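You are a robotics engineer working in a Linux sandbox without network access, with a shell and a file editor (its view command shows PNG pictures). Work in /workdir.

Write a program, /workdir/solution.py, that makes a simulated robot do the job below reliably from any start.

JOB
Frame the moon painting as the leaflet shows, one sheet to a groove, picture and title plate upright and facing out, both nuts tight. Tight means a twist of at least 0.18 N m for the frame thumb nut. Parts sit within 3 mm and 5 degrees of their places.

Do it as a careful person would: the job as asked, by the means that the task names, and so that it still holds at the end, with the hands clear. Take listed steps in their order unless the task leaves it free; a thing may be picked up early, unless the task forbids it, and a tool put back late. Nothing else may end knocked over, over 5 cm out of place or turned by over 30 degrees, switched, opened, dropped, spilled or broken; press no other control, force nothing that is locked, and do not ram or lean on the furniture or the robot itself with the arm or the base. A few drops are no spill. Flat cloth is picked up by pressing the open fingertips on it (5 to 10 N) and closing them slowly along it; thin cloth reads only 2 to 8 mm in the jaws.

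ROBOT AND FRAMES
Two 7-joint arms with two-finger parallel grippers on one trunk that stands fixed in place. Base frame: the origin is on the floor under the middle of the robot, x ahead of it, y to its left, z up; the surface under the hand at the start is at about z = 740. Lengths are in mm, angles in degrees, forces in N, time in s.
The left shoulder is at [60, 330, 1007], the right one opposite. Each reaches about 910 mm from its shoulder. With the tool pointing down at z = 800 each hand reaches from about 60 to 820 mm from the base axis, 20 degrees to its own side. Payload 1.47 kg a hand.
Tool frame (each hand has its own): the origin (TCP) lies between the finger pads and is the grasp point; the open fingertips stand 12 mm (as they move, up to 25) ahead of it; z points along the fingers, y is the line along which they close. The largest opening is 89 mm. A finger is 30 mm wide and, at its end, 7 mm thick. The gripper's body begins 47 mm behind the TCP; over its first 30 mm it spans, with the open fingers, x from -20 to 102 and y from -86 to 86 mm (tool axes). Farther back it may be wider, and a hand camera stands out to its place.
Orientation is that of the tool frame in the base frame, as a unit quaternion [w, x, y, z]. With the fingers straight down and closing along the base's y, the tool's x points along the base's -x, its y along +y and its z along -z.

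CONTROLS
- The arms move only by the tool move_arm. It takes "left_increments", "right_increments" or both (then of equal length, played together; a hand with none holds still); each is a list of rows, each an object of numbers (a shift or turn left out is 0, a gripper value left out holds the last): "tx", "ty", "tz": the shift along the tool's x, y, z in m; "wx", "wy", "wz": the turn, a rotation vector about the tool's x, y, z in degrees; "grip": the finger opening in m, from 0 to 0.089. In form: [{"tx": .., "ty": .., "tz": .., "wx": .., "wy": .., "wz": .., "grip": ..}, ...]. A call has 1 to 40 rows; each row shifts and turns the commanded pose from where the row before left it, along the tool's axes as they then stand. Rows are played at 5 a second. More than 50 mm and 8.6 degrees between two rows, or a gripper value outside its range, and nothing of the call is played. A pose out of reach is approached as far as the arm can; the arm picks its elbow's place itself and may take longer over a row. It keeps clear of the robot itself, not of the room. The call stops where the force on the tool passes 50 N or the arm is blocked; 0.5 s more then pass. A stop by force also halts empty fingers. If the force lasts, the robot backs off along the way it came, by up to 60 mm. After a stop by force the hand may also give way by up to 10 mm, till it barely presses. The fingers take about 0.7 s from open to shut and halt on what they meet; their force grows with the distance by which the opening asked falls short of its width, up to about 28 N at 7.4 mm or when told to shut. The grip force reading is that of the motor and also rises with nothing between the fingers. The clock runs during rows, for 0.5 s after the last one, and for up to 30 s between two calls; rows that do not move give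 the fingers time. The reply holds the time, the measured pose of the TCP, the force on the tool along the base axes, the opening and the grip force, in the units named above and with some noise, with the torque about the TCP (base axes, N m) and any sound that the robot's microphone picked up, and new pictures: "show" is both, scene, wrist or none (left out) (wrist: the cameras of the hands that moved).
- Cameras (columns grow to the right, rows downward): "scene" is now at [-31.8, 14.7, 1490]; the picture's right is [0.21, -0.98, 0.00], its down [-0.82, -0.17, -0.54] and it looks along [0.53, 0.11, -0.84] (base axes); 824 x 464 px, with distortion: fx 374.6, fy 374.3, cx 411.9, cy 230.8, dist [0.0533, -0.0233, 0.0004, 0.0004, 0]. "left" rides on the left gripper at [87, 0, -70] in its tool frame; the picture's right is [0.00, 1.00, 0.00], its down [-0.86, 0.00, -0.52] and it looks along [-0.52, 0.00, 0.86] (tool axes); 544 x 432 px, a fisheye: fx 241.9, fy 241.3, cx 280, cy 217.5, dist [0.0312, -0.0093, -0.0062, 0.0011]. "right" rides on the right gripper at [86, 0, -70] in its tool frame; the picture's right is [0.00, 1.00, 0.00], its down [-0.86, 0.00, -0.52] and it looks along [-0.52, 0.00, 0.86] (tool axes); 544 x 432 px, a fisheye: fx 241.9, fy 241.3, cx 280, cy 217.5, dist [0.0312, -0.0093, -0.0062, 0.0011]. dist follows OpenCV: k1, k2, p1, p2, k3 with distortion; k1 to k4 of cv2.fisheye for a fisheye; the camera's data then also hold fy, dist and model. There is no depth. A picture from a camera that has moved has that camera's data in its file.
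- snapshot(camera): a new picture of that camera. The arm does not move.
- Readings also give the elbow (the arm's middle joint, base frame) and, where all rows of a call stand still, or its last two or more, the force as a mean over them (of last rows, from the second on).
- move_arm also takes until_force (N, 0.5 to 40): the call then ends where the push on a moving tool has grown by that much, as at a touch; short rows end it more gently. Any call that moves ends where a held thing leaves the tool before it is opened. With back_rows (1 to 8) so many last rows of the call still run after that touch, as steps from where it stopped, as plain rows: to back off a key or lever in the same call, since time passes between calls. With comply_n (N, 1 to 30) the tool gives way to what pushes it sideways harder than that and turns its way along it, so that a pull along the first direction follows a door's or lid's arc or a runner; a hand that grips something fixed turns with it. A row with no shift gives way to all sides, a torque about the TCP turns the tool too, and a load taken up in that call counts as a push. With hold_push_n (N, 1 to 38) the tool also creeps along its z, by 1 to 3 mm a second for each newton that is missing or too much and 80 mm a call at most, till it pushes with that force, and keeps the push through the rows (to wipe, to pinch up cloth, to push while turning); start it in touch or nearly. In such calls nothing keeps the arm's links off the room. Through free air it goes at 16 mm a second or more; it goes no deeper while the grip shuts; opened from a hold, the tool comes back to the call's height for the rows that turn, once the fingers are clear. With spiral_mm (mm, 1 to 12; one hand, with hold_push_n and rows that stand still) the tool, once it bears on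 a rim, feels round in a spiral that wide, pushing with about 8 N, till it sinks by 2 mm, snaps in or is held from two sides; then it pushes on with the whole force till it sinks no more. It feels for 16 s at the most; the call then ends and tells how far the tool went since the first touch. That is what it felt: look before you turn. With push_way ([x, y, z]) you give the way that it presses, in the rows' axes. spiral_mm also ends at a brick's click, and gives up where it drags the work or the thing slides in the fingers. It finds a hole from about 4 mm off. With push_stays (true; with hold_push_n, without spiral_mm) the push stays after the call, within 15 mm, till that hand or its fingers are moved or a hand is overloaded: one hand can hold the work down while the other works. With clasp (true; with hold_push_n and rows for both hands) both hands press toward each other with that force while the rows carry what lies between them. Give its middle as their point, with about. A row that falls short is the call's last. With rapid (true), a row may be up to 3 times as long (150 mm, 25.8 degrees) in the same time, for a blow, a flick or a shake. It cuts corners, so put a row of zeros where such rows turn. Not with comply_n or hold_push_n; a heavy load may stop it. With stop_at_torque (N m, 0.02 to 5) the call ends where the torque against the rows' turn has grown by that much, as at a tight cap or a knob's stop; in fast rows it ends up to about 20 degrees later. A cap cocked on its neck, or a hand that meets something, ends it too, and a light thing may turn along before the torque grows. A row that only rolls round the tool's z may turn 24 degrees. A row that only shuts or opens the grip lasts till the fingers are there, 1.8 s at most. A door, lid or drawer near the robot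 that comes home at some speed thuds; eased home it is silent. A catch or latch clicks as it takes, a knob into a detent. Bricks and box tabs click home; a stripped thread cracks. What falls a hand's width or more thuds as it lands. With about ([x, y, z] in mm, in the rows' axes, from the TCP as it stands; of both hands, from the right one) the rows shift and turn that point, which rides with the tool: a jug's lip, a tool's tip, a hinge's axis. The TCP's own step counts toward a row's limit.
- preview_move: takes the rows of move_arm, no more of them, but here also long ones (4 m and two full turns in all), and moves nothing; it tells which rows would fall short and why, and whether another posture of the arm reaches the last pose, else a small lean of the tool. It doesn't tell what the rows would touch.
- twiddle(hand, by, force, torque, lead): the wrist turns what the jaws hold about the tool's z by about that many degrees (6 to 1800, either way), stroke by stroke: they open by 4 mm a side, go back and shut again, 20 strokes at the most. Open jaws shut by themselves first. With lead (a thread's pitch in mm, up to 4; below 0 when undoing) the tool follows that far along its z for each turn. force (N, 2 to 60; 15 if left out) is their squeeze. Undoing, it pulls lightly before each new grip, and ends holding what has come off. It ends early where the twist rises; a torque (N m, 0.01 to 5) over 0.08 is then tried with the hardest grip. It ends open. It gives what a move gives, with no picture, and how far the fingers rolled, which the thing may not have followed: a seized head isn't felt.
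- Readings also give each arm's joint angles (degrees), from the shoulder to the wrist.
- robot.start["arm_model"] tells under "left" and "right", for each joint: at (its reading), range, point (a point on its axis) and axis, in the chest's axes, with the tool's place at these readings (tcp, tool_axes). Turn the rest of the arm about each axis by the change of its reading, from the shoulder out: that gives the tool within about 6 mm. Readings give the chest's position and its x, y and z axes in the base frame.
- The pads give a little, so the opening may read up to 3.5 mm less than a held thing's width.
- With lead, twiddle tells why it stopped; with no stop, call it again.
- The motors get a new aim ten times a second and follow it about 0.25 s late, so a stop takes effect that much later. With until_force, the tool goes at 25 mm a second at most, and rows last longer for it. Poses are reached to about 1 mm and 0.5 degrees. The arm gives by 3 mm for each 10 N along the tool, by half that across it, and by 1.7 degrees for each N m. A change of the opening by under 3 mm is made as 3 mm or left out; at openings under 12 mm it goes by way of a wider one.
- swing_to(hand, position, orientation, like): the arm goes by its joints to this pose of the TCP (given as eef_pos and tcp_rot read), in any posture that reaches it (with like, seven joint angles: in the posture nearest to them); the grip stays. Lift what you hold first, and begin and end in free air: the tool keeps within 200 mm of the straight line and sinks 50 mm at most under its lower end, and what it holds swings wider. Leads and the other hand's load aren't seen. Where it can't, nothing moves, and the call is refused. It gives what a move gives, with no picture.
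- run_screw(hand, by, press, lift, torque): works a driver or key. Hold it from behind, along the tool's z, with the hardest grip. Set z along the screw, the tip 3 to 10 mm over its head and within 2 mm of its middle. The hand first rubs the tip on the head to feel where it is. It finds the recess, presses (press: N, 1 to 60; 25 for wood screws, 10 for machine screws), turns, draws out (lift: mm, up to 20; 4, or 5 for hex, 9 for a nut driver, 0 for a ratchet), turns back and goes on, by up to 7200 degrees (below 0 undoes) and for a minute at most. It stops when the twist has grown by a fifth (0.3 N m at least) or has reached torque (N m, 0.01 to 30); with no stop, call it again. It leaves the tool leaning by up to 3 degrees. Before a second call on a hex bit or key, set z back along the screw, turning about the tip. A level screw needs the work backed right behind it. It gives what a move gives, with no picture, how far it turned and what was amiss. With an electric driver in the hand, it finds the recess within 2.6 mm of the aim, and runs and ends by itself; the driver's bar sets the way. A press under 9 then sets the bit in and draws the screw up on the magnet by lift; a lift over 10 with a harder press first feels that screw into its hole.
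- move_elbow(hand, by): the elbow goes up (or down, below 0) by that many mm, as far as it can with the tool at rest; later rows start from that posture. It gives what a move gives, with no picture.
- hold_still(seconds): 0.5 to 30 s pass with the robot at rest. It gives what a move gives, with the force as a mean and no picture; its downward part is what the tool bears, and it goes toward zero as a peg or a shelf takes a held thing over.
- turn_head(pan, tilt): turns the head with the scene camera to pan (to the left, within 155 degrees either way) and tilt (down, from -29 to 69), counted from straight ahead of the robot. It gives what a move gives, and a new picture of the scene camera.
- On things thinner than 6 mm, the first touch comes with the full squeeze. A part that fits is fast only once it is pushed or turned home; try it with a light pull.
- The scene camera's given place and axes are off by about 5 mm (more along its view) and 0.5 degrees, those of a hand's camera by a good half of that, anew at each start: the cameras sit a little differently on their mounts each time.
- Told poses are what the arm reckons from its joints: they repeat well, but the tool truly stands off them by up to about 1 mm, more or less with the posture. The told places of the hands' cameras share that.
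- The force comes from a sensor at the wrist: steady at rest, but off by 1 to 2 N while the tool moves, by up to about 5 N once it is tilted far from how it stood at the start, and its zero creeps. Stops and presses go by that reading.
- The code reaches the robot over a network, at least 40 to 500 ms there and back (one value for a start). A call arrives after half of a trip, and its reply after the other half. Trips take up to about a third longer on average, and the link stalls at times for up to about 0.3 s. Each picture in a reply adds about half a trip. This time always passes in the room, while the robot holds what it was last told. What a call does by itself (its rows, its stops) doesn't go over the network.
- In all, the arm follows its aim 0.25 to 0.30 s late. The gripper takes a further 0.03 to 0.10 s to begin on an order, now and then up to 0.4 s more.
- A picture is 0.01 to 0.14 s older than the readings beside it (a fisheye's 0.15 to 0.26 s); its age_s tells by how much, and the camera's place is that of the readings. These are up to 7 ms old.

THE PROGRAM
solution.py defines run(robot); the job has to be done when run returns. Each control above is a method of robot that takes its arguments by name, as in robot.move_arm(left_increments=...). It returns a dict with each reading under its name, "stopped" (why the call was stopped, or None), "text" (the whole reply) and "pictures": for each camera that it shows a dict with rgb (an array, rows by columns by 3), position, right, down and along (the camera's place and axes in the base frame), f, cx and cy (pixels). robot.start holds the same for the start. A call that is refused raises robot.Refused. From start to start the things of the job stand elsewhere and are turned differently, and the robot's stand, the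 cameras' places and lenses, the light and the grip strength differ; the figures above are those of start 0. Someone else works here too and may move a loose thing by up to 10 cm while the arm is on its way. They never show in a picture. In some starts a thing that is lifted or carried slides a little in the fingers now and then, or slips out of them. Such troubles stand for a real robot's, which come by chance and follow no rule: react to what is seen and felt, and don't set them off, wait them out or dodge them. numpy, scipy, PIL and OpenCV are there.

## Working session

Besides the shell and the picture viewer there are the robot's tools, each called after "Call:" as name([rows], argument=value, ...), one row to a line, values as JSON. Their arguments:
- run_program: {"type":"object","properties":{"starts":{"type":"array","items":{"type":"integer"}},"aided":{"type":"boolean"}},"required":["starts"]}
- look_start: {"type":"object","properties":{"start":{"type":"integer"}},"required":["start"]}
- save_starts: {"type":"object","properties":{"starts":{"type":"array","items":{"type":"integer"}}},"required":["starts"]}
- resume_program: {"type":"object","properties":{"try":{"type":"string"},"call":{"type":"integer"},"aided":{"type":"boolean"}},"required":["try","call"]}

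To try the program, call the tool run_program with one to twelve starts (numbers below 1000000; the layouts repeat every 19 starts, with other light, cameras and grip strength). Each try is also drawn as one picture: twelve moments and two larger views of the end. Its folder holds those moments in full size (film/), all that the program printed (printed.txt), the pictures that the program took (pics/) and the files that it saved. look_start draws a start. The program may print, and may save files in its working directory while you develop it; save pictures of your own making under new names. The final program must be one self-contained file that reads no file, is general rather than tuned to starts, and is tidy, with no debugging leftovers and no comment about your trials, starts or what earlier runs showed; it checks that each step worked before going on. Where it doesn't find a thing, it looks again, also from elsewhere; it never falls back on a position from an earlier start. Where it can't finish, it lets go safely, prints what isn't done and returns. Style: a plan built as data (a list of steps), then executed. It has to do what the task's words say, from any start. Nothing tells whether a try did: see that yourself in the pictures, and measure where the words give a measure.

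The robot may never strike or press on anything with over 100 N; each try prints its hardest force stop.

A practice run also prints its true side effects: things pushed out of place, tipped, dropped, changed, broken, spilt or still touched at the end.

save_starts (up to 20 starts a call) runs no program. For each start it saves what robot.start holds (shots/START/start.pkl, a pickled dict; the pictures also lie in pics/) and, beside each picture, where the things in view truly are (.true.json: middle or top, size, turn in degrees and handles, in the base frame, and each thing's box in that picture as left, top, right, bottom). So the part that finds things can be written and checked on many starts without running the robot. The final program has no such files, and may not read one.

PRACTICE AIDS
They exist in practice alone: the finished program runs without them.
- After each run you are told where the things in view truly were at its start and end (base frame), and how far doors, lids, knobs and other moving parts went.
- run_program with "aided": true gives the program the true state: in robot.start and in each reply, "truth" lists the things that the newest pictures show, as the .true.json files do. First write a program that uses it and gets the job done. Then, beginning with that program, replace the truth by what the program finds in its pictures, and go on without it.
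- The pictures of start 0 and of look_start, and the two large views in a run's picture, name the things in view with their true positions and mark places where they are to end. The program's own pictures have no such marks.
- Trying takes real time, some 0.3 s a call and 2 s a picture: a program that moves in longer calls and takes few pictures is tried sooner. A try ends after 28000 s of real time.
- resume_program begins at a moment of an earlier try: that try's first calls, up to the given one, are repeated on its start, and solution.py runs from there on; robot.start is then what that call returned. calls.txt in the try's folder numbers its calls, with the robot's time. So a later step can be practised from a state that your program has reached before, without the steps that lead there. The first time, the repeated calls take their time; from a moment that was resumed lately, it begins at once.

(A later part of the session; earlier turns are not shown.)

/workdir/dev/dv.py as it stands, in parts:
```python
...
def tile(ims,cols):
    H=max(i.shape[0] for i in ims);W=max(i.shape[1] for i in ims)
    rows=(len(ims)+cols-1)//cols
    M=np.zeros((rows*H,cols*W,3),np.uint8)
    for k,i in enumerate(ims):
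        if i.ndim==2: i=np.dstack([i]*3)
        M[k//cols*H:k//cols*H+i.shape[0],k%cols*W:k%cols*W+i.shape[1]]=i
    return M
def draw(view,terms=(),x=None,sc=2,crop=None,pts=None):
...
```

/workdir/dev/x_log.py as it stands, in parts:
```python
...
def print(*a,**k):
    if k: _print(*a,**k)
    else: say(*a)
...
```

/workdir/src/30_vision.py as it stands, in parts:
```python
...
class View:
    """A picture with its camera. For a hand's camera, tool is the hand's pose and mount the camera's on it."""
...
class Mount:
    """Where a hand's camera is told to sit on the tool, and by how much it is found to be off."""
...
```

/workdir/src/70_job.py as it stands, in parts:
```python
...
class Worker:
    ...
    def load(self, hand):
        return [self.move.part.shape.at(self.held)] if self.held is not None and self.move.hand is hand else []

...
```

```bash
cd /workdir && cat src/70_job* src/80_steps* src/90_plan*
```

```text
# ---------------------------------------------------------------- the worker

# Poses over the board from which the left hand looks at it: x, y, z, yaw, pitch. The right hand's are mirrored.
SURVEY = ((-30, 270, 270, 70, 0), (110, 240, 280, 165, 0), (10, 120, 240, 265, 0), (-70, 60, 250, 180, -20),
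          (-70, -10, 260, 95, 20), (110, -10, 280, 30, 0))


class Worker:
    """Finds the parts, takes them and puts them down."""

    def __init__(self, robot):
        self.robot, self.hands = robot, [Hand(robot, 'left'), Hand(robot, 'right')]
        self.scene, self.views = None, []
        self.move, self.held = None, None       # the move in hand, and its part's pose in the tool's frame

    # Getting about

    def load(self, hand):
        return [self.move.part.shape.at(self.held)] if self.held is not None and self.move.hand is hand else []

    def travel(self, hand, goal):
        """Bring a hand to a pose, the other one out of its way. False if there is no way."""
        for other in self.hands:
            if other is not hand:
                self.park(other)
        return self.go(hand, goal)

    def go(self, hand, goal):
        if self.scene is None:
            return hand.travel(goal, [Box((-2000, -2000, 0), (2000, 2000, TABLE_HEIGHT + 180))])
        load = self.load(hand)
        obstacles = self.scene.obstacles(self.move.part if load else None) + self.scene.grounds()
        return hand.travel(goal, obstacles, self.scene.airspace(), load)

    def park(self, hand):
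        if distance(hand.pose, hand.rest) > 30 and not self.go(hand, hand.rest):
            hand.move(hand.within_reach(shift(z=max(hand.rest[2, 3] - hand.pose[2, 3], 0)) @ hand.pose))
            hand.call('swing_to', hand=hand.name, position=list(hand.rest[:3, 3]), orientation=quaternion(hand.rest))

    # Looking

    def look_round(self, board, offset=0.0):
        """Views of the board from both hands' cameras."""
        views = []
        for hand in self.hands:
            for x, y, z, yaw, pitch in SURVEY:
                goal = board @ pointing_down(x - offset, y * hand.sign, z + offset, (yaw + offset) * hand.sign, pitch)
                if self.travel(hand, hand.within_reach(goal)):
                    if hand.opening < 80:
                        hand.grip(89)
                    views.append(hand.look())
        return views

    def survey(self):
        """Find the board and all that is on it."""
        for hand in self.hands:
            self.park(hand)
        for pan, tilt_down in ((12, 54), (-15, 54), (40, 54), (12, 40)):
            overview = View(self.robot.turn_head(pan=pan, tilt=tilt_down)['pictures']['scene'])
            board = find_board([overview])
            if board is not None:
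                self.views = self.look_round(board)
                board, foot, support = calibrate(self.views, find_board([overview, *self.views]))
                if support > 0.65:
                    break
        else:
            raise Trouble('the board with the foot is not to be seen')
        self.scene = Scene(board)
        self.scene.move_foot(foot)
        self.scene.leaflet = find_leaflet([overview, *self.views], board)
        self.scene.find_standing(self.views)
        self.find_loose()

    def find_loose(self):
        for offset in (25, 50, None):
            missing = self.scene.find_loose(self.views)
            if not missing:
                return
            if offset:
                self.views += self.look_round(self.scene.board, offset)
        raise Trouble(f'not found: {", ".join(missing)}')

    def look_again(self):
        self.views = self.look_round(self.scene.board)
        self.scene.sight_foot(self.views)
        self.find_loose()

    def inspect(self, part):
        """Look at a part from close by and from several sides, for its exact pose."""
        scene, views = self.scene, []
        x, y, top = *part.pose[:2, 3], highest(part.shape, part.pose)
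        for yaw in heading(part.pose[:3, int(abs(part.pose[2, 0]) > 0.7)]) + vec(0, 180, 90, 270):
            poses = np.array([pointing_down(x, y, top + height, yaw, pitch) @ shift(x=back)
                              for height in (60, 100, 140) for pitch in (0, 20, -20) for back in (0, -60)])
            extra = np.array([distance(T, part.pose) / 40 for T in poses])
            extra[clearance(poses, gripper_boxes(89), scene.obstacles()) < 20] = np.inf
            options = sorted(((cost, n, hand) for hand in self.hands for n, cost in enumerate(hand.effort(poses) + extra) if cost < np.inf),
                             key=lambda option: option[0])
            for _, n, hand in options[:4]:
                if self.travel(hand, poses[n]):
                    hand.grip(89)
                    views.append(hand.look())
                    break
        colour = next(colour for name, _, colour, _, _ in LOOSE if name == part.name)
        scene.parts.remove(part)
        found = scene.candidates(part.shape, colour, views, centred(70, 70, 40).at(pose(None, part.pose[:3, 3])), 1)
        scene.parts.append(part)
        if not found:
            raise Missed(f'the {part.name} is not where it was')
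        part.pose = found[0] @ turn(X, 180 * (found[0][:3, 2] @ part.pose[:3, 2] < 0))
        scene.orient(part, views, keep_ends=part.shape is SIDE)
        part.sure = True

    def sight(self, part, view):
        """Correct the pose of a part that is about to be taken."""
        scene = self.scene
        if part.shape in (SHEET, PLATE):
            T, support = scene.in_stand(part, [view])
            part.pose = T
            return
        flat = tilt(part.pose) < 3
        spread = (3, 3, 0.7, 0.1, 0.1, 4) if flat else (1.5, 1.5, 1.5, 2, 2, 2)
        T, fit = locate(part.shape.edges, part.pose, [view], scene.blockers(part), spread, (10, 7, 4, 3, 2, 2))
        if fit.support < 0.5 or fit.count < 15:
            raise Missed(f'the {part.name} is not where it was')
        part.pose = T

    def sight_held(self, view):
        """Correct the held part's pose in the fingers. Gives the support."""
        shape, pivot = self.move.part.shape, view.tool @ shift(z=15)
        T, fit = locate(shape.edges, view.tool @ self.held, [view], [], (2, 0.6, 1.5, 0.2, 1.5, 0.2), (10, 7, 4, 3, 2, 2), pivot)
        if fit.support > 0.4:
            self.held = inverse(view.tool) @ T
        return fit.support

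    # Choosing how to take a part

    def room(self, tools, part, opening, heights):
        """For each pose, the gripper's least gap to other things up to a height over it; none if it meets the ground."""
        boxes, obstacles = gripper_boxes(opening), self.scene.obstacles(part)
        room = 30.0 * (clearance(tools, boxes, self.scene.grounds(), 2.0) > 1.2)
        for share in np.linspace(0, 1, 6):
            if (still := room > 0).any():
                room[still] = np.minimum(room[still], clearance(backed_off(tools, share * heights)[still], boxes, obstacles, 15.0))
        return room

    def pick_costs(self, part, poses, grasp):
        """For each hand, what it costs to grip the part so at each of these poses; infinite where it cannot."""
        tools = poses @ grasp.T
        standoffs = highest(part.shape, poses) + STANDOFF - tools[:, 2, 3]
        costs = np.array([np.maximum(hand.effort(tools), hand.effort(backed_off(tools, standoffs))) for hand in self.hands])
        if (within := costs.min(0) < np.inf).any():
            room = self.room(tools[within], part, grasp.opening, standoffs[within])
            costs[:, within] += np.where(room > 3, 4 * ramp(room, 12, 3), np.inf)
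        return costs + grasp.cost + 3 * np.abs(tools[:, 2, 1])

    def choose(self, parts, goals, hover, release=0.0, steepest=180, goal_costs=0.0):
        """The easiest move of one of the parts to one of the goals. None if there is none."""
        options = []
        for part, grasp in ((part, grasp) for part in parts for grasp in GRASPS[part.shape] if abs(grasp.pitch) <= steepest):
            for hand, cost in zip(self.hands, self.pick_costs(part, part.pose[None], grasp)[:, 0]):
                if cost < np.inf:
                    ends = goals @ grasp.T
                    costs = cost + goal_costs + np.maximum(hand.effort(ends), hand.effort(raised(ends, hover)))
                    options += [(costs[n], Move(part, hand, grasp, goals[n], hover)) for n in np.argsort(costs)[:12] if costs[n] < np.inf]
        options.sort(key=lambda option: option[0])
        clear = (move for _, move in options
                 if self.room(raised(move.goal @ move.grasp.T, release)[None], move.part, move.grasp.width + 14, 60) > 4)
        return next((move for move in itertools.islice(clear, 40) if move.hand.can_visit(move.stops)), None)

    # Taking and letting go

    def take(self, move):
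        """Grip the part and lift it."""
        part, hand, grasp = move.part, move.hand, move.grasp
        self.move = move
        if abs(hand.opening - grasp.opening) > 3 and hand.pose[2, 3] > self.scene.board[2, 3] + 200:
            hand.grip(grasp.opening)
        if not self.travel(hand, backed_off(move.pick, move.standoff)):
            raise Trouble(f'there is no way to the {part.name}')
        hand.grip(grasp.opening)
        self.sight(part, hand.look())
        hand.settle(backed_off(self.upright(move), move.standoff - 25))
        if hand.touch(self.upright(move), 5, 4) and distance(hand.pose, self.upright(move)) > 3:
            raise Missed(f'the fingers met something on their way to the {part.name}')
        self.sight(part, hand.look())
        if distance(hand.pose, self.upright(move)) > 5:
            raise Missed(f'the {part.name} has moved')
        if distance(hand.pose, self.upright(move)) > 1.2:
            hand.touch(self.upright(move), 5)
        off = inverse(hand.pose) @ self.upright(move)
        hand.grip(0)
        if not grasp.width - min(3.5, grasp.width / 2) < hand.opening < grasp.width + 2.5:
            raise Missed(f'the fingers did not close on the {part.name}')
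        self.held = nudge(np.r_[off[:3, 3], turn_vector(off)] * (1, 0, 1, 0, 1, 0)) @ inverse(grasp.T)
        hand.move(raised(hand.pose, 30), 8)

    def upright(self, move):
        """Where the tool is to grip. A sheet or the plate is taken as if it stood straight in its stand."""
        part = move.part
        if part.shape in (SHEET, PLATE):
            base = part.pose @ shift(z=part.shape.low[2])
            return levelled(base) @ shift(z=part.shape.high[2]) @ move.grasp.T
        return move.pick

    def let_go(self, gap=7.0):
        """Open the fingers and draw them up, clear of the part."""
        hand, part = self.move.hand, self.move.part
        part.pose, self.held = hand.pose @ self.held, None
        hand.grip(min(self.move.grasp.width + 2 * gap, 89))
        hand.move(hand.within_reach(backed_off(hand.pose, highest(part.shape, part.pose) - hand.pose[2, 3] + 60), 3), 12)

    def recover(self):
        """After a part was missed or lost: get the hand out and look for everything anew."""
        if self.move is not None:
            hand, self.held = self.move.hand, None
            if hand.opening < self.move.grasp.opening - 3:
                hand.grip(self.move.grasp.opening)
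            hand.move(hand.within_reach(backed_off(hand.pose, max(self.scene.board[2, 3] + 200 - hand.pose[2, 3], 0)), 3), 15)
        self.look_again()

    # Setting right a part that cannot be fitted as it lies

    def resting_goals(self, part, postures):
        """Goals on free spots of the board in each of the postures and any yaw, and their costs."""
        scene, goals, rooms = self.scene, [], []
        spots = place(scene.board, grid(np.arange(-130, 131, 20), np.arange(-370, 371, 20), [0]).reshape(-1, 3))
        for posture, yaw in itertools.product(postures, range(0, 360, 30)):
            poses = np.tile(level(0, 0, -lowest(part.shape, posture), yaw) @ posture, (len(spots), 1, 1))
            corners = place(poses[0], part.shape.outline.points) + spots[:, None]
            poses[:, :3, 3] += spots
            room = clearance(poses, [part.shape], scene.obstacles(part), 70.0)
            room *= (np.abs(BOARD.at(scene.board).local(corners))[..., :2] < BOARD.high[:2] - 8).all((1, 2))
            for _ in range(6):
                if room.max() > 15:
                    goals.append(poses[room.argmax()])
                    rooms.append(room.max())
                    room[np.linalg.norm(spots - spots[room.argmax()], axis=1) < 70] = 0
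        goals = np.reshape(goals, (-1, 4, 4))
        rested = np.array([laid_flat(part.shape, T, scene.board) for T in goals]).reshape(-1, 4, 4)
        onward = [self.pick_costs(part, rested, grasp).min(0) for grasp in GRASPS[part.shape] if abs(grasp.pitch) <= 45 and grasp.cost < 2.3]
        return goals, 2 * ramp(np.array(rooms), 70, 15) + np.min(onward, axis=0)

    def set_right(self, part):
        """Put the part on a free spot: upright if that can be done, else in a way that is better to get at."""
        goals, costs = self.resting_goals(part, [np.eye(4)])
        move = self.choose([part], goals, 30, steepest=50, goal_costs=costs)
        if move is None and part.shape is NUT:
            goals, costs = self.resting_goals(part, [turn(Y, 30) @ turn(Z, yaw) for yaw in range(0, 360, 45)])
            move = self.choose([part], goals, 30, goal_costs=costs)
        if move is None and part.shape is SIDE:
            goals, costs = self.resting_goals(part, [turn(Y, 90) @ turn(Z, yaw) for yaw in range(0, 360, 90)])
            move = self.choose([part], goals, 30, goal_costs=costs)
        if move is None:
            raise Trouble(f'the {part.name} cannot be taken where it lies')
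        self.take(move)
        self.carry(raised(move.goal, 30))
        self.sight_held(move.hand.look())
        move.hand.settle(raised(move.goal, 12) @ inverse(self.held))
        move.hand.touch(raised(move.hand.pose, -18), 3, 2)
        self.let_go()
        part.sure = False

    def carry(self, goal):
        if not self.travel(self.move.hand, goal @ inverse(self.held)):
            raise Trouble(f'there is no way to carry the {self.move.part.name}')


# ---------------------------------------------------------------- the steps

class Insert:
    """A step: lower a part onto its seat on the foot.

    hover is the height over the seat at which it is lined up, and release that at which it is let go.
    """

    def __init__(self, title, name, seat, hover, release=0.0, turns=(0,)):
        self.title, self.name, self.seat, self.hover, self.release, self.turns = title, name, seat, hover, release, turns

    def carry_out(self, worker):
        for _ in range(8):
            try:
                if self.attempt(worker):
                    return
            except (Missed, Slipped) as trouble:
                print(f'{self.title}: {trouble}; looking again')
                worker.recover()
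        raise Trouble('too many attempts')

    def attempt(self, worker):
        scene = worker.scene
        parts = scene.free(self.name)
        for part in parts:
            if not part.sure:
                worker.inspect(part)
        goals = np.array([scene.foot @ self.seat @ turn(Z, yaw) for yaw in self.turns])
        steepest = {NUT: 30, SIDE: 45}.get(parts[0].shape, 90)
        release = 24 if parts[0].shape is SHEET else self.release
        move = worker.choose(parts, goals, self.hover, release, steepest)
        if move is None:
            if parts[0].shape in (SHEET, PLATE):
                raise Trouble(f'the {self.name} is out of reach')
            worker.set_right(parts[0])
            return False
        seat = inverse(scene.foot) @ move.goal
        worker.take(move)
        worker.sight_held(move.hand.look())
        worker.carry(raised(move.goal, self.hover))
        self.line_up(worker, seat)
        self.lower(worker, seat)
        worker.let_go(6 if move.part.shape is SHEET else 7)
        move.part.seat = seat
        scene.move_foot(scene.foot)
        return True

    def line_up(self, worker, seat):
        """Bring the held part right over its seat, by pictures that show both."""
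        hand, part = worker.move.hand, worker.move.part
        for _ in range(4):
            view = hand.look()
            worker.sight_held(view)
            worker.scene.parts.remove(part)
            worker.scene.sight_foot([view], [part.shape.at(view.tool @ worker.held)])
            worker.scene.parts.append(part)
            now, wanted = view.tool @ worker.held, raised(worker.scene.foot @ seat, self.hover)
            bottom = shift(z=part.shape.low[2])
            if np.hypot(*((wanted - now) @ bottom)[:2, 3]) < 0.45 and angle(now, wanted) < 0.6:
                return
            hand.settle(wanted @ inverse(worker.held))

    def height(self, worker, seat):
        """How far the held part is above its seat."""
        return (worker.move.hand.pose @ worker.held - worker.scene.foot @ seat)[2, 3]

    def lower(self, worker, seat):
        hand, shape = worker.move.hand, worker.move.part.shape
        release = self.release
        if shape is SHEET:
            tips = min(box.at(inverse(worker.held)).skin(50)[:, 2].min() for box in finger_boxes(2))
            release = SHEET.high[2] - tips + 2.5
        for _ in range(5):
            gap = self.height(worker, seat) - release
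            hand.touch(raised(hand.pose, -gap - 2.5 * (shape is not SHEET)), 4, 3)
            if self.height(worker, seat) - release < 2.5:
                return
            hand.play([{}] * 3, hold_push_n=6, spiral_mm=3, push_way=list(-hand.pose[2, :3]))
        raise Trouble(f'the {self.name} does not go in')


class Tighten:
    """A step: screw down the nut that sits on a rod."""

    def __init__(self, title, seat):
        self.title, self.seat = title, seat

    def carry_out(self, worker):
        scene = worker.scene
        nut = min((part for part in scene.parts if part.seat is not None), key=lambda part: distance(part.seat, self.seat))
        hand, height = worker.move.hand, 6.0
        for _ in range(8):
            poses = np.array([scene.foot @ self.seat @ pointing_down(0, 0, height + 20.5, yaw) for yaw in range(0, 360, 15)])
            goal = poses[np.abs(hand.roll(poses)).argmin()]
            hand.grip(44)
            worker.travel(hand, raised(goal, 35))
            view = hand.look()
            T, fit = locate(NUT.edges, raised(nut.pose, height), [view], [], (2, 2, 1, 0.1, 0.1, 1))
            goal[:2, 3] = T[:2, 3]
            hand.settle(raised(goal, 15))
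            hand.touch(goal, 5)
            hand.settle(goal)
            stopped = hand.call('twiddle', hand=hand.name, by=1200, force=15, torque=0.25, lead=1.0)
            height = max(height + hand.pose[2, 3] - goal[2, 3], 0)
            print('twiddle', stopped, round(height, 1))
            if 'rose to the torque' in stopped:
                break
            hand.move(raised(hand.pose, 35))
        hand.grip(44)
        hand.move(raised(hand.pose, 40))


# ---------------------------------------------------------------- the plan

SIDE_TOP = FLOOR + 112
NUT_SEATS = [shift(FRAME_X, y, SIDE_TOP + 14 + 7) for y in (ROD_Y, -ROD_Y)]

PLAN = [
    Insert('left side', 'side', level(FRAME_X, POCKET_Y, FLOOR + 56, -90), hover=145),
    Insert('right side', 'side', level(FRAME_X, -POCKET_Y, FLOOR + 56, 90), hover=145),
    *[Insert(name, name, shift(FRAME_X + x, 0, FOOT_TOP + 53), hover=115)
      for name, x in zip(('backing board', 'painting', 'mount', 'pane'), GROOVES)],
    Insert('top rail', 'rail', shift(FRAME_X, 0, SIDE_TOP + 7), hover=33, turns=(0, 180)),
    Insert('left nut', 'nut', NUT_SEATS[0], hover=22, release=6, turns=range(0, 360, 15)),
    Tighten('left nut tight', NUT_SEATS[0]),
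    Insert('right nut', 'nut', NUT_SEATS[1], hover=22, release=6, turns=range(0, 360, 15)),
    Tighten('right nut tight', NUT_SEATS[1]),
    Insert('title plate', 'plate', shift(SLOT_X, 0, FLOOR + 11), hover=16),
]


def run(robot):
    worker, done = Worker(robot), 0
    try:
        worker.survey()
        for step in PLAN:
            step.carry_out(worker)
            done += 1
    except Trouble as trouble:
        print(f'Stopped: {trouble}. Not done: {", ".join(step.title for step in PLAN[done:])}.')
    for hand in worker.hands:
        worker.park(hand)
```

```bash
cd /workdir && cat dev/x_log.py dev/dv.py dev/xlib.py dev/build.sh; ls runs/023_start3 runs/023_start3/film runs/023_start3/pics | head -100
```

```text
import pickle, sys, time, traceback
np.set_printoptions(precision=1,suppress=True,linewidth=200)
LOG=open('log.txt','w');PICS=[];REC=[];CALLS=[0];W=[];T0=time.time()
def log(*a): print('[%d]'%CALLS[0],*a,file=LOG,flush=True)
_print=print
def say(*a): _print(*a); _print('[%d] SAY'%CALLS[0],*a,file=LOG,flush=True)
def print(*a,**k):
    if k: _print(*a,**k)
    else: say(*a)
_call=Hand.call
def call(self,control,**k):
    try: return _call(self,control,**k)
    finally:
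        CALLS[0]+=1;r=self.reply;rows=k.get(self.name+'_increments',[])
        if r.get('stopped') or r.get('sound') or control!='move_arm' or 'until_force' in k or 'hold_push_n' in k or 'stop_at_torque' in k or np.linalg.norm(self.reading('contact_force'))>5 or self.reading('elbow')[2]<1000 or any('grip' in q for q in rows):
            log('  t%.0f'%r['t'],self.name[0],control,len(rows),[q for q in k if 'increments' not in q and q!='hand'],'p',self.pose[:3,3],'F',self.reading('contact_force'),'T',self.reading('wrist_torque').round(2).tolist(),'op',self.opening,'elb %.0f'%self.reading('elbow')[2],(r.get('stopped') or '')[:110],r.get('sound') or '')
Hand.call=call
_look=Hand.look
def look(self):
    v=_look(self);v.n=len(PICS);v.truth=self.reply.get('truth') or [];v.hand=self.name
    PICS.append(dict(hand=self.name,picture=v.picture,opening=v.opening,truth=v.truth,told=self.mount.told,error=self.mount.error.copy(),why=sys._getframe(1).f_code.co_name,t=self.reply['t']));return v
Hand.look=look
SHAPES={'SIDE':SIDE,'RAIL':RAIL,'NUT':NUT,'SHEET':SHEET,'PLATE':PLATE,'FOOT':FOOT}
_locate=locate
def locate(edges,T,views,blockers,spread,reaches=(8,5,3,2,2),pivot=None):
    R,fit=_locate(edges,T,views,blockers,spread,reaches,pivot);who=sys._getframe(1).f_code.co_name
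    if who!='pin_down' and views:
        name=next((n for n,s in SHAPES.items() if s.edges is edges),'other');d=inverse(T)@R;e=''
        C=R@shift(z=77) if name=='FOOT' else R
        ts=[t for t in getattr(views[0],'truth',[]) if np.linalg.norm(C[:3,3]-t['centre'])<25 and 'board' not in t['name'][8:] or t['name']=='backing board' and np.linalg.norm(C[:3,3]-t['centre'])<25]
        if ts:
            t=min(ts,key=lambda t:np.linalg.norm(C[:3,3]-t['centre']));e='err %s tilt %.1f/%d'%(C[:3,3]-t['centre'],min(tilt(R),180-tilt(R)),t['tilt'])
        log(who,name,'v',[v.n for v in views if hasattr(v,'n')][:3],'sup %.2f n %d'%(fit.support,fit.count),'d',(R-T)[:3,3],turn_vector(d),e)
        REC.append(dict(who=who,name=name,rows=edges.rows if name=='other' else None,T=T,R=R,views=[getattr(v,'n',-1) for v in views],blockers=[(b.low,b.high,b.T) for b in blockers],spread=spread,reaches=reaches,pivot=pivot,support=fit.support))
    return R,fit
_take=Worker.take
def take(self,m):
    log('TAKE',m.part.name,m.hand.name,'pitch',m.grasp.pitch,'w',m.grasp.width,'cost %.1f'%m.grasp.cost,'at',(inverse(self.scene.board)@m.part.pose)[:3,3],'tilt %.0f'%tilt(m.part.pose),'to',(inverse(self.scene.board)@m.goal)[:3,3],'cpu %.0f'%time.process_time());return _take(self,m)
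Worker.take=take
_fl=Scene.find_loose
def find_loose(self,views):
    r=_fl(self,views);log('FOUND',[(p.name,(inverse(self.board)@p.pose)[:3,3].round().tolist(),round(float(tilt(p.pose))),bool(p.sure)) for p in self.parts if p.seat is None and p.shape not in(SHEET,PLATE)],'missing',r);return r
Scene.find_loose=find_loose
_init=Worker.__init__
def init(self,robot): _init(self,robot);W.append(self)
Worker.__init__=init
_run=run
def run(robot):
    try: _run(robot)
    except Exception: _print(traceback.format_exc()[-700:]);log(traceback.format_exc())
    sc=W[0].scene
    for p in PICS:
        p['picture']=dict(p['picture']);p['picture']['rgb']=cv2.imencode('.png',np.ascontiguousarray(p['picture']['rgb']))[1]
    pickle.dump(dict(pics=PICS,rec=REC,errors={h.name:h.mount.error for h in W[0].hands},board=sc and sc.board,foot=sc and sc.foot,leaflet=sc and sc.leaflet),open('rec.pkl','wb'))
    log('END real %.0f cpu %.0f pics %d'%(time.time()-T0,time.process_time(),len(PICS)))
import sys,glob,json,pickle,os
src=''.join(open(f).read() for f in sorted(glob.glob('/workdir/src/*.py')))
exec(compile(src,'src','exec'))
np.set_printoptions(precision=2,suppress=True,linewidth=170)
def loadpic(png):
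    d=json.load(open(png.replace('.png','.json')));d['rgb']=cv2.imread(png)[:,:,::-1].copy();return d
def qpose(r,h):
    q=r[h+'_tcp_rot'];return pose(Rotation.from_quat([q[1],q[2],q[3],q[0]]).as_matrix(),r[h+'_eef_pos'])
def tile(ims,cols):
    H=max(i.shape[0] for i in ims);W=max(i.shape[1] for i in ims)
    rows=(len(ims)+cols-1)//cols
    M=np.zeros((rows*H,cols*W,3),np.uint8)
    for k,i in enumerate(ims):
        if i.ndim==2: i=np.dstack([i]*3)
        M[k//cols*H:k//cols*H+i.shape[0],k%cols*W:k%cols*W+i.shape[1]]=i
    return M
def draw(view,terms=(),x=None,sc=2,crop=None,pts=None):
    im=cv2.resize(view.rgb[:,:,::-1],None,fx=sc,fy=sc,interpolation=cv2.INTER_CUBIC)
    for t in terms:
        if t.view is not view: continue
        px=view.pixels(place(t.where(x),t.points));m=t.misses(x)
        for p,mm,s in zip(px,m,t.strength):
            c=(0,255,0) if abs(mm)<0.9 and s>0.3 else (0,0,255)
            cv2.circle(im,tuple(int(round(a)) for a in (p+0.5)*sc-0.5),1 if sc>1.5 else 0,c,-1)
    if pts is not None:
        for p in view.project(pts): cv2.circle(im,tuple(int(round(a)) for a in (p+0.5)*sc-0.5),1 if sc>1.5 else 0,(255,0,255),-1)
    if crop: im=im[int(crop[1]*sc):int(crop[3]*sc),int(crop[0]*sc):int(crop[2]*sc)]
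    return im
def ortho(view,T,ur,vr,sc=10,gr=5,gamma=0.7):
    U,V=np.meshgrid(np.arange(ur[0],ur[1],1/sc),np.arange(vr[0],vr[1],1/sc))
    m=view.project(place(T,np.stack([U,V,0*U],-1))).astype(np.float32)
    im=cv2.remap(view.rgb,m[...,0],m[...,1],cv2.INTER_CUBIC)[:,:,::-1].copy()
    im=(255*(im/255.)**gamma).astype(np.uint8)
    if gr:
        for a in np.arange(np.ceil(ur[0]/gr)*gr,ur[1],gr):
            for b in np.arange(np.ceil(vr[0]/gr)*gr,vr[1],gr):
                cv2.circle(im,(int(round((a-ur[0])*sc)),int(round((b-vr[0])*sc))),1,(0,255,0),-1)
            cv2.putText(im,'%d'%a,(int((a-ur[0])*sc)-6,10),0,0.35,(0,255,255),1)
        for b in np.arange(np.ceil(vr[0]/gr)*gr,vr[1],gr): cv2.putText(im,'%d'%b,(0,int((b-vr[0])*sc)+4),0,0.35,(0,255,255),1)
    return im
def load_survey(d):
    S=pickle.load(open(d+'/survey.pkl','rb'))
    Ms={}
    for h,T in S['mounts'].items():
        m=Mount.__new__(Mount);m.told=T;m.error=np.eye(4);Ms[h]=m
    V=[View(p,Ms.get(h),o) for h,p,o in S['views']]
    return V,Ms,S['truth']
def tpose(t,dy=90): return level(*t['centre'],t['yaw']+dy)
def named(tr,n): return [t for t in tr if t['name']==n]
def P4(a): return level(a[0],a[1],a[2],a[3])
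def edge_offsets(terms,x,minn=20,tol=1.8):
    import collections
    acc=collections.defaultdict(list)
    for t in terms:
        m=t.misses(x);T=t.where(x);base=t.view.pixels(place(T,t.points))
        D=np.stack([((t.view.pixels(place(T,t.points+0.1*e))-base)*t.normals).sum(1)/0.1 for e in np.eye(3)],1)
        for p,mm,dd,s in zip(t.points,m,D,t.strength):
            ax=np.abs(dd).argmin() if np.abs(dd).min()<0.02 else None
            i=np.abs(t.edges.rows[:,:3]-p).sum(1).argmin(); ax=np.abs(t.edges.rows[i,3:6]).argmax()
            if s>.5 and abs(mm)<tol: acc[(getattr(t,'tag',''),'xyz'[ax],tuple(float(round(v,2)) for v in np.delete(p,ax)))].append(np.r_[np.delete(dd,ax),-mm])
    for k in sorted(acc):
        a=np.array(acc[k])
        if len(a)<minn: continue
        w=np.ones(len(a))
        for it in range(5):
            N=a[:,:2].T@(a[:,:2]*w[:,None])+0.3*np.eye(2);s=np.linalg.solve(N,a[:,:2].T@(w*a[:,2]));r=a[:,:2]@s-a[:,2];w=1/(1+(r/0.5)**2)
        print(k,len(a),'->',np.array(k[2])+s,'+-',0.4*np.sqrt(np.diag(np.linalg.inv(N))),'rms %.2f'%np.median(np.abs(r)))
def layout(s):
    th={}
    for c in ['scene','left','right']:
        for t in json.load(open(f'/workdir/shots/{s%19}/pics/000_{c}.true.json'))['things']: th[(t['name'],tuple(t['centre']))]=t
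    return list(th.values())
_ls=load_survey
def load_survey(d):
    V,Ms,_=_ls(d);return V,Ms,layout(int(d.split('start')[1]))
SURVEYS={int(d.split('start')[1]):d for d in sorted(glob.glob('/workdir/runs/02[12]_start*'))}
def calibrated(s,redo=False):
    d=SURVEYS[s];V,Ms,tr=load_survey(d);W=[v for v in V if v.mount]
    if redo or not os.path.exists(d+'/cal.pkl'):
        B0=find_board(W);B,F,sup=calibrate(W,B0)
        pickle.dump((B,F,sup,{k:m.error for k,m in Ms.items()},B0),open(d+'/cal.pkl','wb'))
    B,F,sup,E,B0=pickle.load(open(d+'/cal.pkl','rb'))
    for k in E: Ms[k].error=E[k]
    return dict(V=W,Ms=Ms,tr=tr,B=B,F=F,sup=sup,B0=B0,scene=V[0])
def xyz(T): return np.r_[T[:3,3],heading(T[:3,0])]
def why(w,part,T,opening,heights):
    poses=[backed_off(T,h) for h in heights];boxes=gripper_boxes(opening);obs=w.scene.obstacles(part)+w.scene.grounds()
    g=np.array([[clearance(poses,[b],[o]).min() for o in obs] for b in boxes]);i,j=np.unravel_index(g.argmin(),g.shape)
    return 'gap %.1f box %d vs %s at %s'%(g.min(),i,(2*obs[j].half).round(),(inverse(w.scene.board)@obs[j].middle)[:3,3].round())
import pickle, json
np.set_printoptions(precision=1,suppress=True,linewidth=170)
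SHOTS=[]
def travel(h,T,opening=None,step=45):
    roll=h.reading('joint angles')[6]
    for extra in h.windings(h.aim,T,roll):
        way=between(h.aim,T,extra,step)
        if h.reaches(way):
            h.follow(way,opening); return True
    print('unreachable',h.name,T[:3,3].round(),round(lean_and_twist(T)[1]),'spare %.0f roll %.0f'%(h.spare_reach(T),h.roll(T))); return False
def shot(h,tag=''):
    v=h.look(); SHOTS.append((h.name,v.picture,h.opening,tag)); pickle.dump(dict(views=[s[:3] for s in SHOTS],tags=[s[3] for s in SHOTS],mounts={h.name:h.mount.told},truth=None),open('survey.pkl','wb')); return v
def st(h,tag):
    print(tag,'p',h.pose[:3,3],'F',h.force,'T',h.reading('wrist_torque').round(2).tolist(),'open',h.opening,'t',h.reply['t'],h.reply.get('sound',''))
def tp(t,dy=90): return level(*t['centre'],t['yaw']+dy)
def named(tr,n): return [t for t in tr if t['name']==n]
def scene(robot): return robot.snapshot(camera='scene')['truth']
def brief(tr,*names):
    for t in tr:
        if any(n in t['name'] for n in names): print('   ',t['name'],t['centre'],t['yaw'],t['tilt'])
def revive(robot):
    if 'arm_model' in robot.start and len(robot.start.get('pictures',{}))==3: return
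    r=robot.move_arm(left_increments=[{}],right_increments=[{}],show='both')
    r.setdefault('arm_model',{'left':{'point':[[60,330,0]]},'right':{'point':[[60,-330,0]]}})
    robot.start=r
def settle(h,T,tol=0.35):
    h.resync=lambda:None
    h.move(T,20)
    for i in range(4):
        h.play([{}]); h.aim=h.pose
        if distance(h.pose,T)<tol and angle(h.pose,T)<0.2: break
        h.move(T)
    h.aim=T
def lower(h,z,force=5,tag='',spiral=3):
    for i in range(4):
        hit=h.touch(shift(0,0,z-1.5-h.aim[2,3])@h.aim,force,3); st(h,tag+' lower %s want %.1f'%(hit,z))
        if h.pose[2,3]<z+1.5 or not spiral: return
        h.play([{}]*3,hold_push_n=6,spiral_mm=spiral); print('  spiral:',h.reply['stopped']); h.aim=pose(h.aim[:3,:3],h.pose[:3,3]); st(h,'  after')
def tx(h):
    t=h.reply['text']; print('   TEXT:',' | '.join(l for l in t.split('\n') if not l.startswith(('left_','right_','chest','head','t:','left joints','right joints'))))
#!/bin/bash
# build.sh [extra files]: concatenate the sources into solution.py
cd /workdir; cat src/*.py "$@" > solution.py; python3 -m py_compile solution.py && wc -l solution.py
runs/023_start3:
calls.txt
film
film.png
log.txt
pics
printed.txt
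rec.pkl
solution.py

runs/023_start3/film:
00_0s.png
01_17s.png
02_34s.png
03_61s.png
04_77s.png
05_116s.png
06_138s.png
07_180s.png
08_213s.png
09_268s.png
10_317s.png
11_380s.png

runs/023_start3/pics:
000_left.json
000_left.png
000_right.json
000_right.png
000_scene.json
000_scene.png
007_scene.json
007_scene.png
011_left.json
011_left.png
014_left.json
014_left.png
018_left.json
018_left.png
022_left.json
022_left.png
026_left.json
026_left.png
030_left.json
030_left.png
037_right.json
037_right.png
040_right.json
040_right.png
044_right.json
044_right.png
048_right.json
048_right.png
052_right.json
052_right.png
056_right.json
056_right.png
067_left.json
067_left.png
076_left.json
076_left.png
080_left.json
080_left.png
084_left.json
084_left.png
091_left.json
091_left.png
099_left.json
099_left.png
107_left.json
107_left.png
125_left.json
125_left.png
134_left.json
134_left.png
137_left.json
137_left.png
140_left.json
140_left.png
144_left.json
144_left.png
151_left.json
151_left.png
163_left.json
163_left.png
172_left.json
172_left.png
175_left.json
175_left.png
179_left.json
179_left.png
186_left.json
186_left.png
194_left.json
194_left.png
201_left.json
201_left.png
```

```bash
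cd /workdir && cat >> dev/dv.py <<'EOF'
def load_rec(d):
    d=glob.glob('/workdir/runs/'+d+'*')[0] if not os.path.isdir(d) else d
    R=pickle.load(open(d+'/rec.pkl','rb'));Ms={};V=[]
    for n,p in enumerate(R['pics']):
        if p['hand'] not in Ms:
            m=Mount.__new__(Mount);m.told=p['told'];m.error=R['errors'][p['hand']];Ms[p['hand']]=m
        pic=dict(p['picture']);pic['rgb']=cv2.imdecode(pic['rgb'],1)
        v=View(pic,Ms[p['hand']],p['opening']);v.n=n;v.truth=p['truth'];v.why=p['why'];v.t=p['t'];v.hand=p['hand'];V.append(v)
    R['V']=V;return R
EOF
cat > /tmp/a.py <<'EOF'
exec(open('/workdir/dev/dv.py').read())
R=load_rec('023')
for v in R['V']:
    print(v.n,v.why,v.t,[(t['name'][:9],t['centre'],t['yaw']) for t in v.truth if 'foot' in t['name'] or t['name']=='backing board' and v.n>24])
V=R['V']
cv2.imwrite('/tmp/a.png',tile([draw(V[i],sc=1.5) for i in (25,26,27,31)],2))
EOF
python3 /tmp/a.py | cut -c1-200
```

```text
0 look_round 18.4 [('frame foo', [471.0, 204.0, 829.0], -90.0)]
1 look_round 23.4 [('frame foo', [471.0, 204.0, 829.0], -90.0)]
2 look_round 29.1 [('frame foo', [471.0, 204.0, 829.0], -90.0)]
3 look_round 34.3 [('frame foo', [471.0, 204.0, 829.0], -90.0)]
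4 look_round 39.8 [('frame foo', [471.0, 204.0, 829.0], -90.0)]
5 look_round 44.8 [('frame foo', [471.0, 204.0, 829.0], -90.0)]
6 look_round 55.7 [('frame foo', [471.0, 204.0, 829.0], -90.0)]
7 look_round 60.7 [('frame foo', [471.0, 204.0, 829.0], -90.0)]
8 look_round 66.3 [('frame foo', [471.0, 204.0, 829.0], -90.0)]
9 look_round 71.6 [('frame foo', [471.0, 204.0, 829.0], -90.0)]
10 look_round 77.2 [('frame foo', [471.0, 204.0, 829.0], -90.0)]
11 look_round 82.2 [('frame foo', [471.0, 204.0, 829.0], -90.0)]
12 take 110.7 [('frame foo', [471.0, 204.0, 829.0], -90.0)]
13 take 120.7 [('frame foo', [471.0, 204.0, 829.0], -90.0)]
14 attempt 124.8 [('frame foo', [471.0, 204.0, 829.0], -90.0)]
15 line_up 130.8 [('frame foo', [471.0, 204.0, 829.0], -90.0)]
16 line_up 137.5 [('frame foo', [471.0, 204.0, 829.0], -90.0)]
17 line_up 144.2 [('frame foo', [471.0, 204.0, 829.0], -90.0)]
18 line_up 150.9 [('frame foo', [471.0, 204.0, 829.0], -90.0)]
19 take 182.0 [('frame foo', [472.0, 204.0, 829.0], -91.0)]
20 take 192.0 [('frame foo', [472.0, 204.0, 829.0], -91.0)]
21 attempt 195.9 [('frame foo', [472.0, 204.0, 829.0], -91.0)]
22 line_up 200.7 [('frame foo', [472.0, 204.0, 829.0], -91.0)]
23 line_up 203.6 [('frame foo', [472.0, 204.0, 829.0], -91.0)]
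24 line_up 210.3 [('frame foo', [472.0, 204.0, 829.0], -91.0)]
25 take 240.6 [('frame foo', [471.0, 204.0, 829.0], -91.0), ('backing b', [500.0, 494.0, 808.0], -90.0)]
26 take 249.7 [('frame foo', [471.0, 204.0, 829.0], -91.0), ('backing b', [500.0, 494.0, 808.0], -90.0)]
27 attempt 253.8 [('frame foo', [471.0, 204.0, 829.0], -91.0), ('backing b', [505.0, 493.0, 839.0], -90.0)]
28 line_up 260.2 [('frame foo', [471.0, 204.0, 829.0], -91.0), ('backing b', [491.0, 204.0, 942.0], -90.0)]
29 line_up 267.0 [('frame foo', [471.0, 204.0, 829.0], -91.0), ('backing b', [490.0, 203.0, 941.0], -91.0)]
30 line_up 273.7 [('frame foo', [471.0, 204.0, 829.0], -91.0), ('backing b', [490.0, 201.0, 941.0], -91.0)]
31 line_up 280.4 [('frame foo', [471.0, 204.0, 829.0], -91.0), ('backing b', [490.0, 202.0, 941.0], -91.0)]
```

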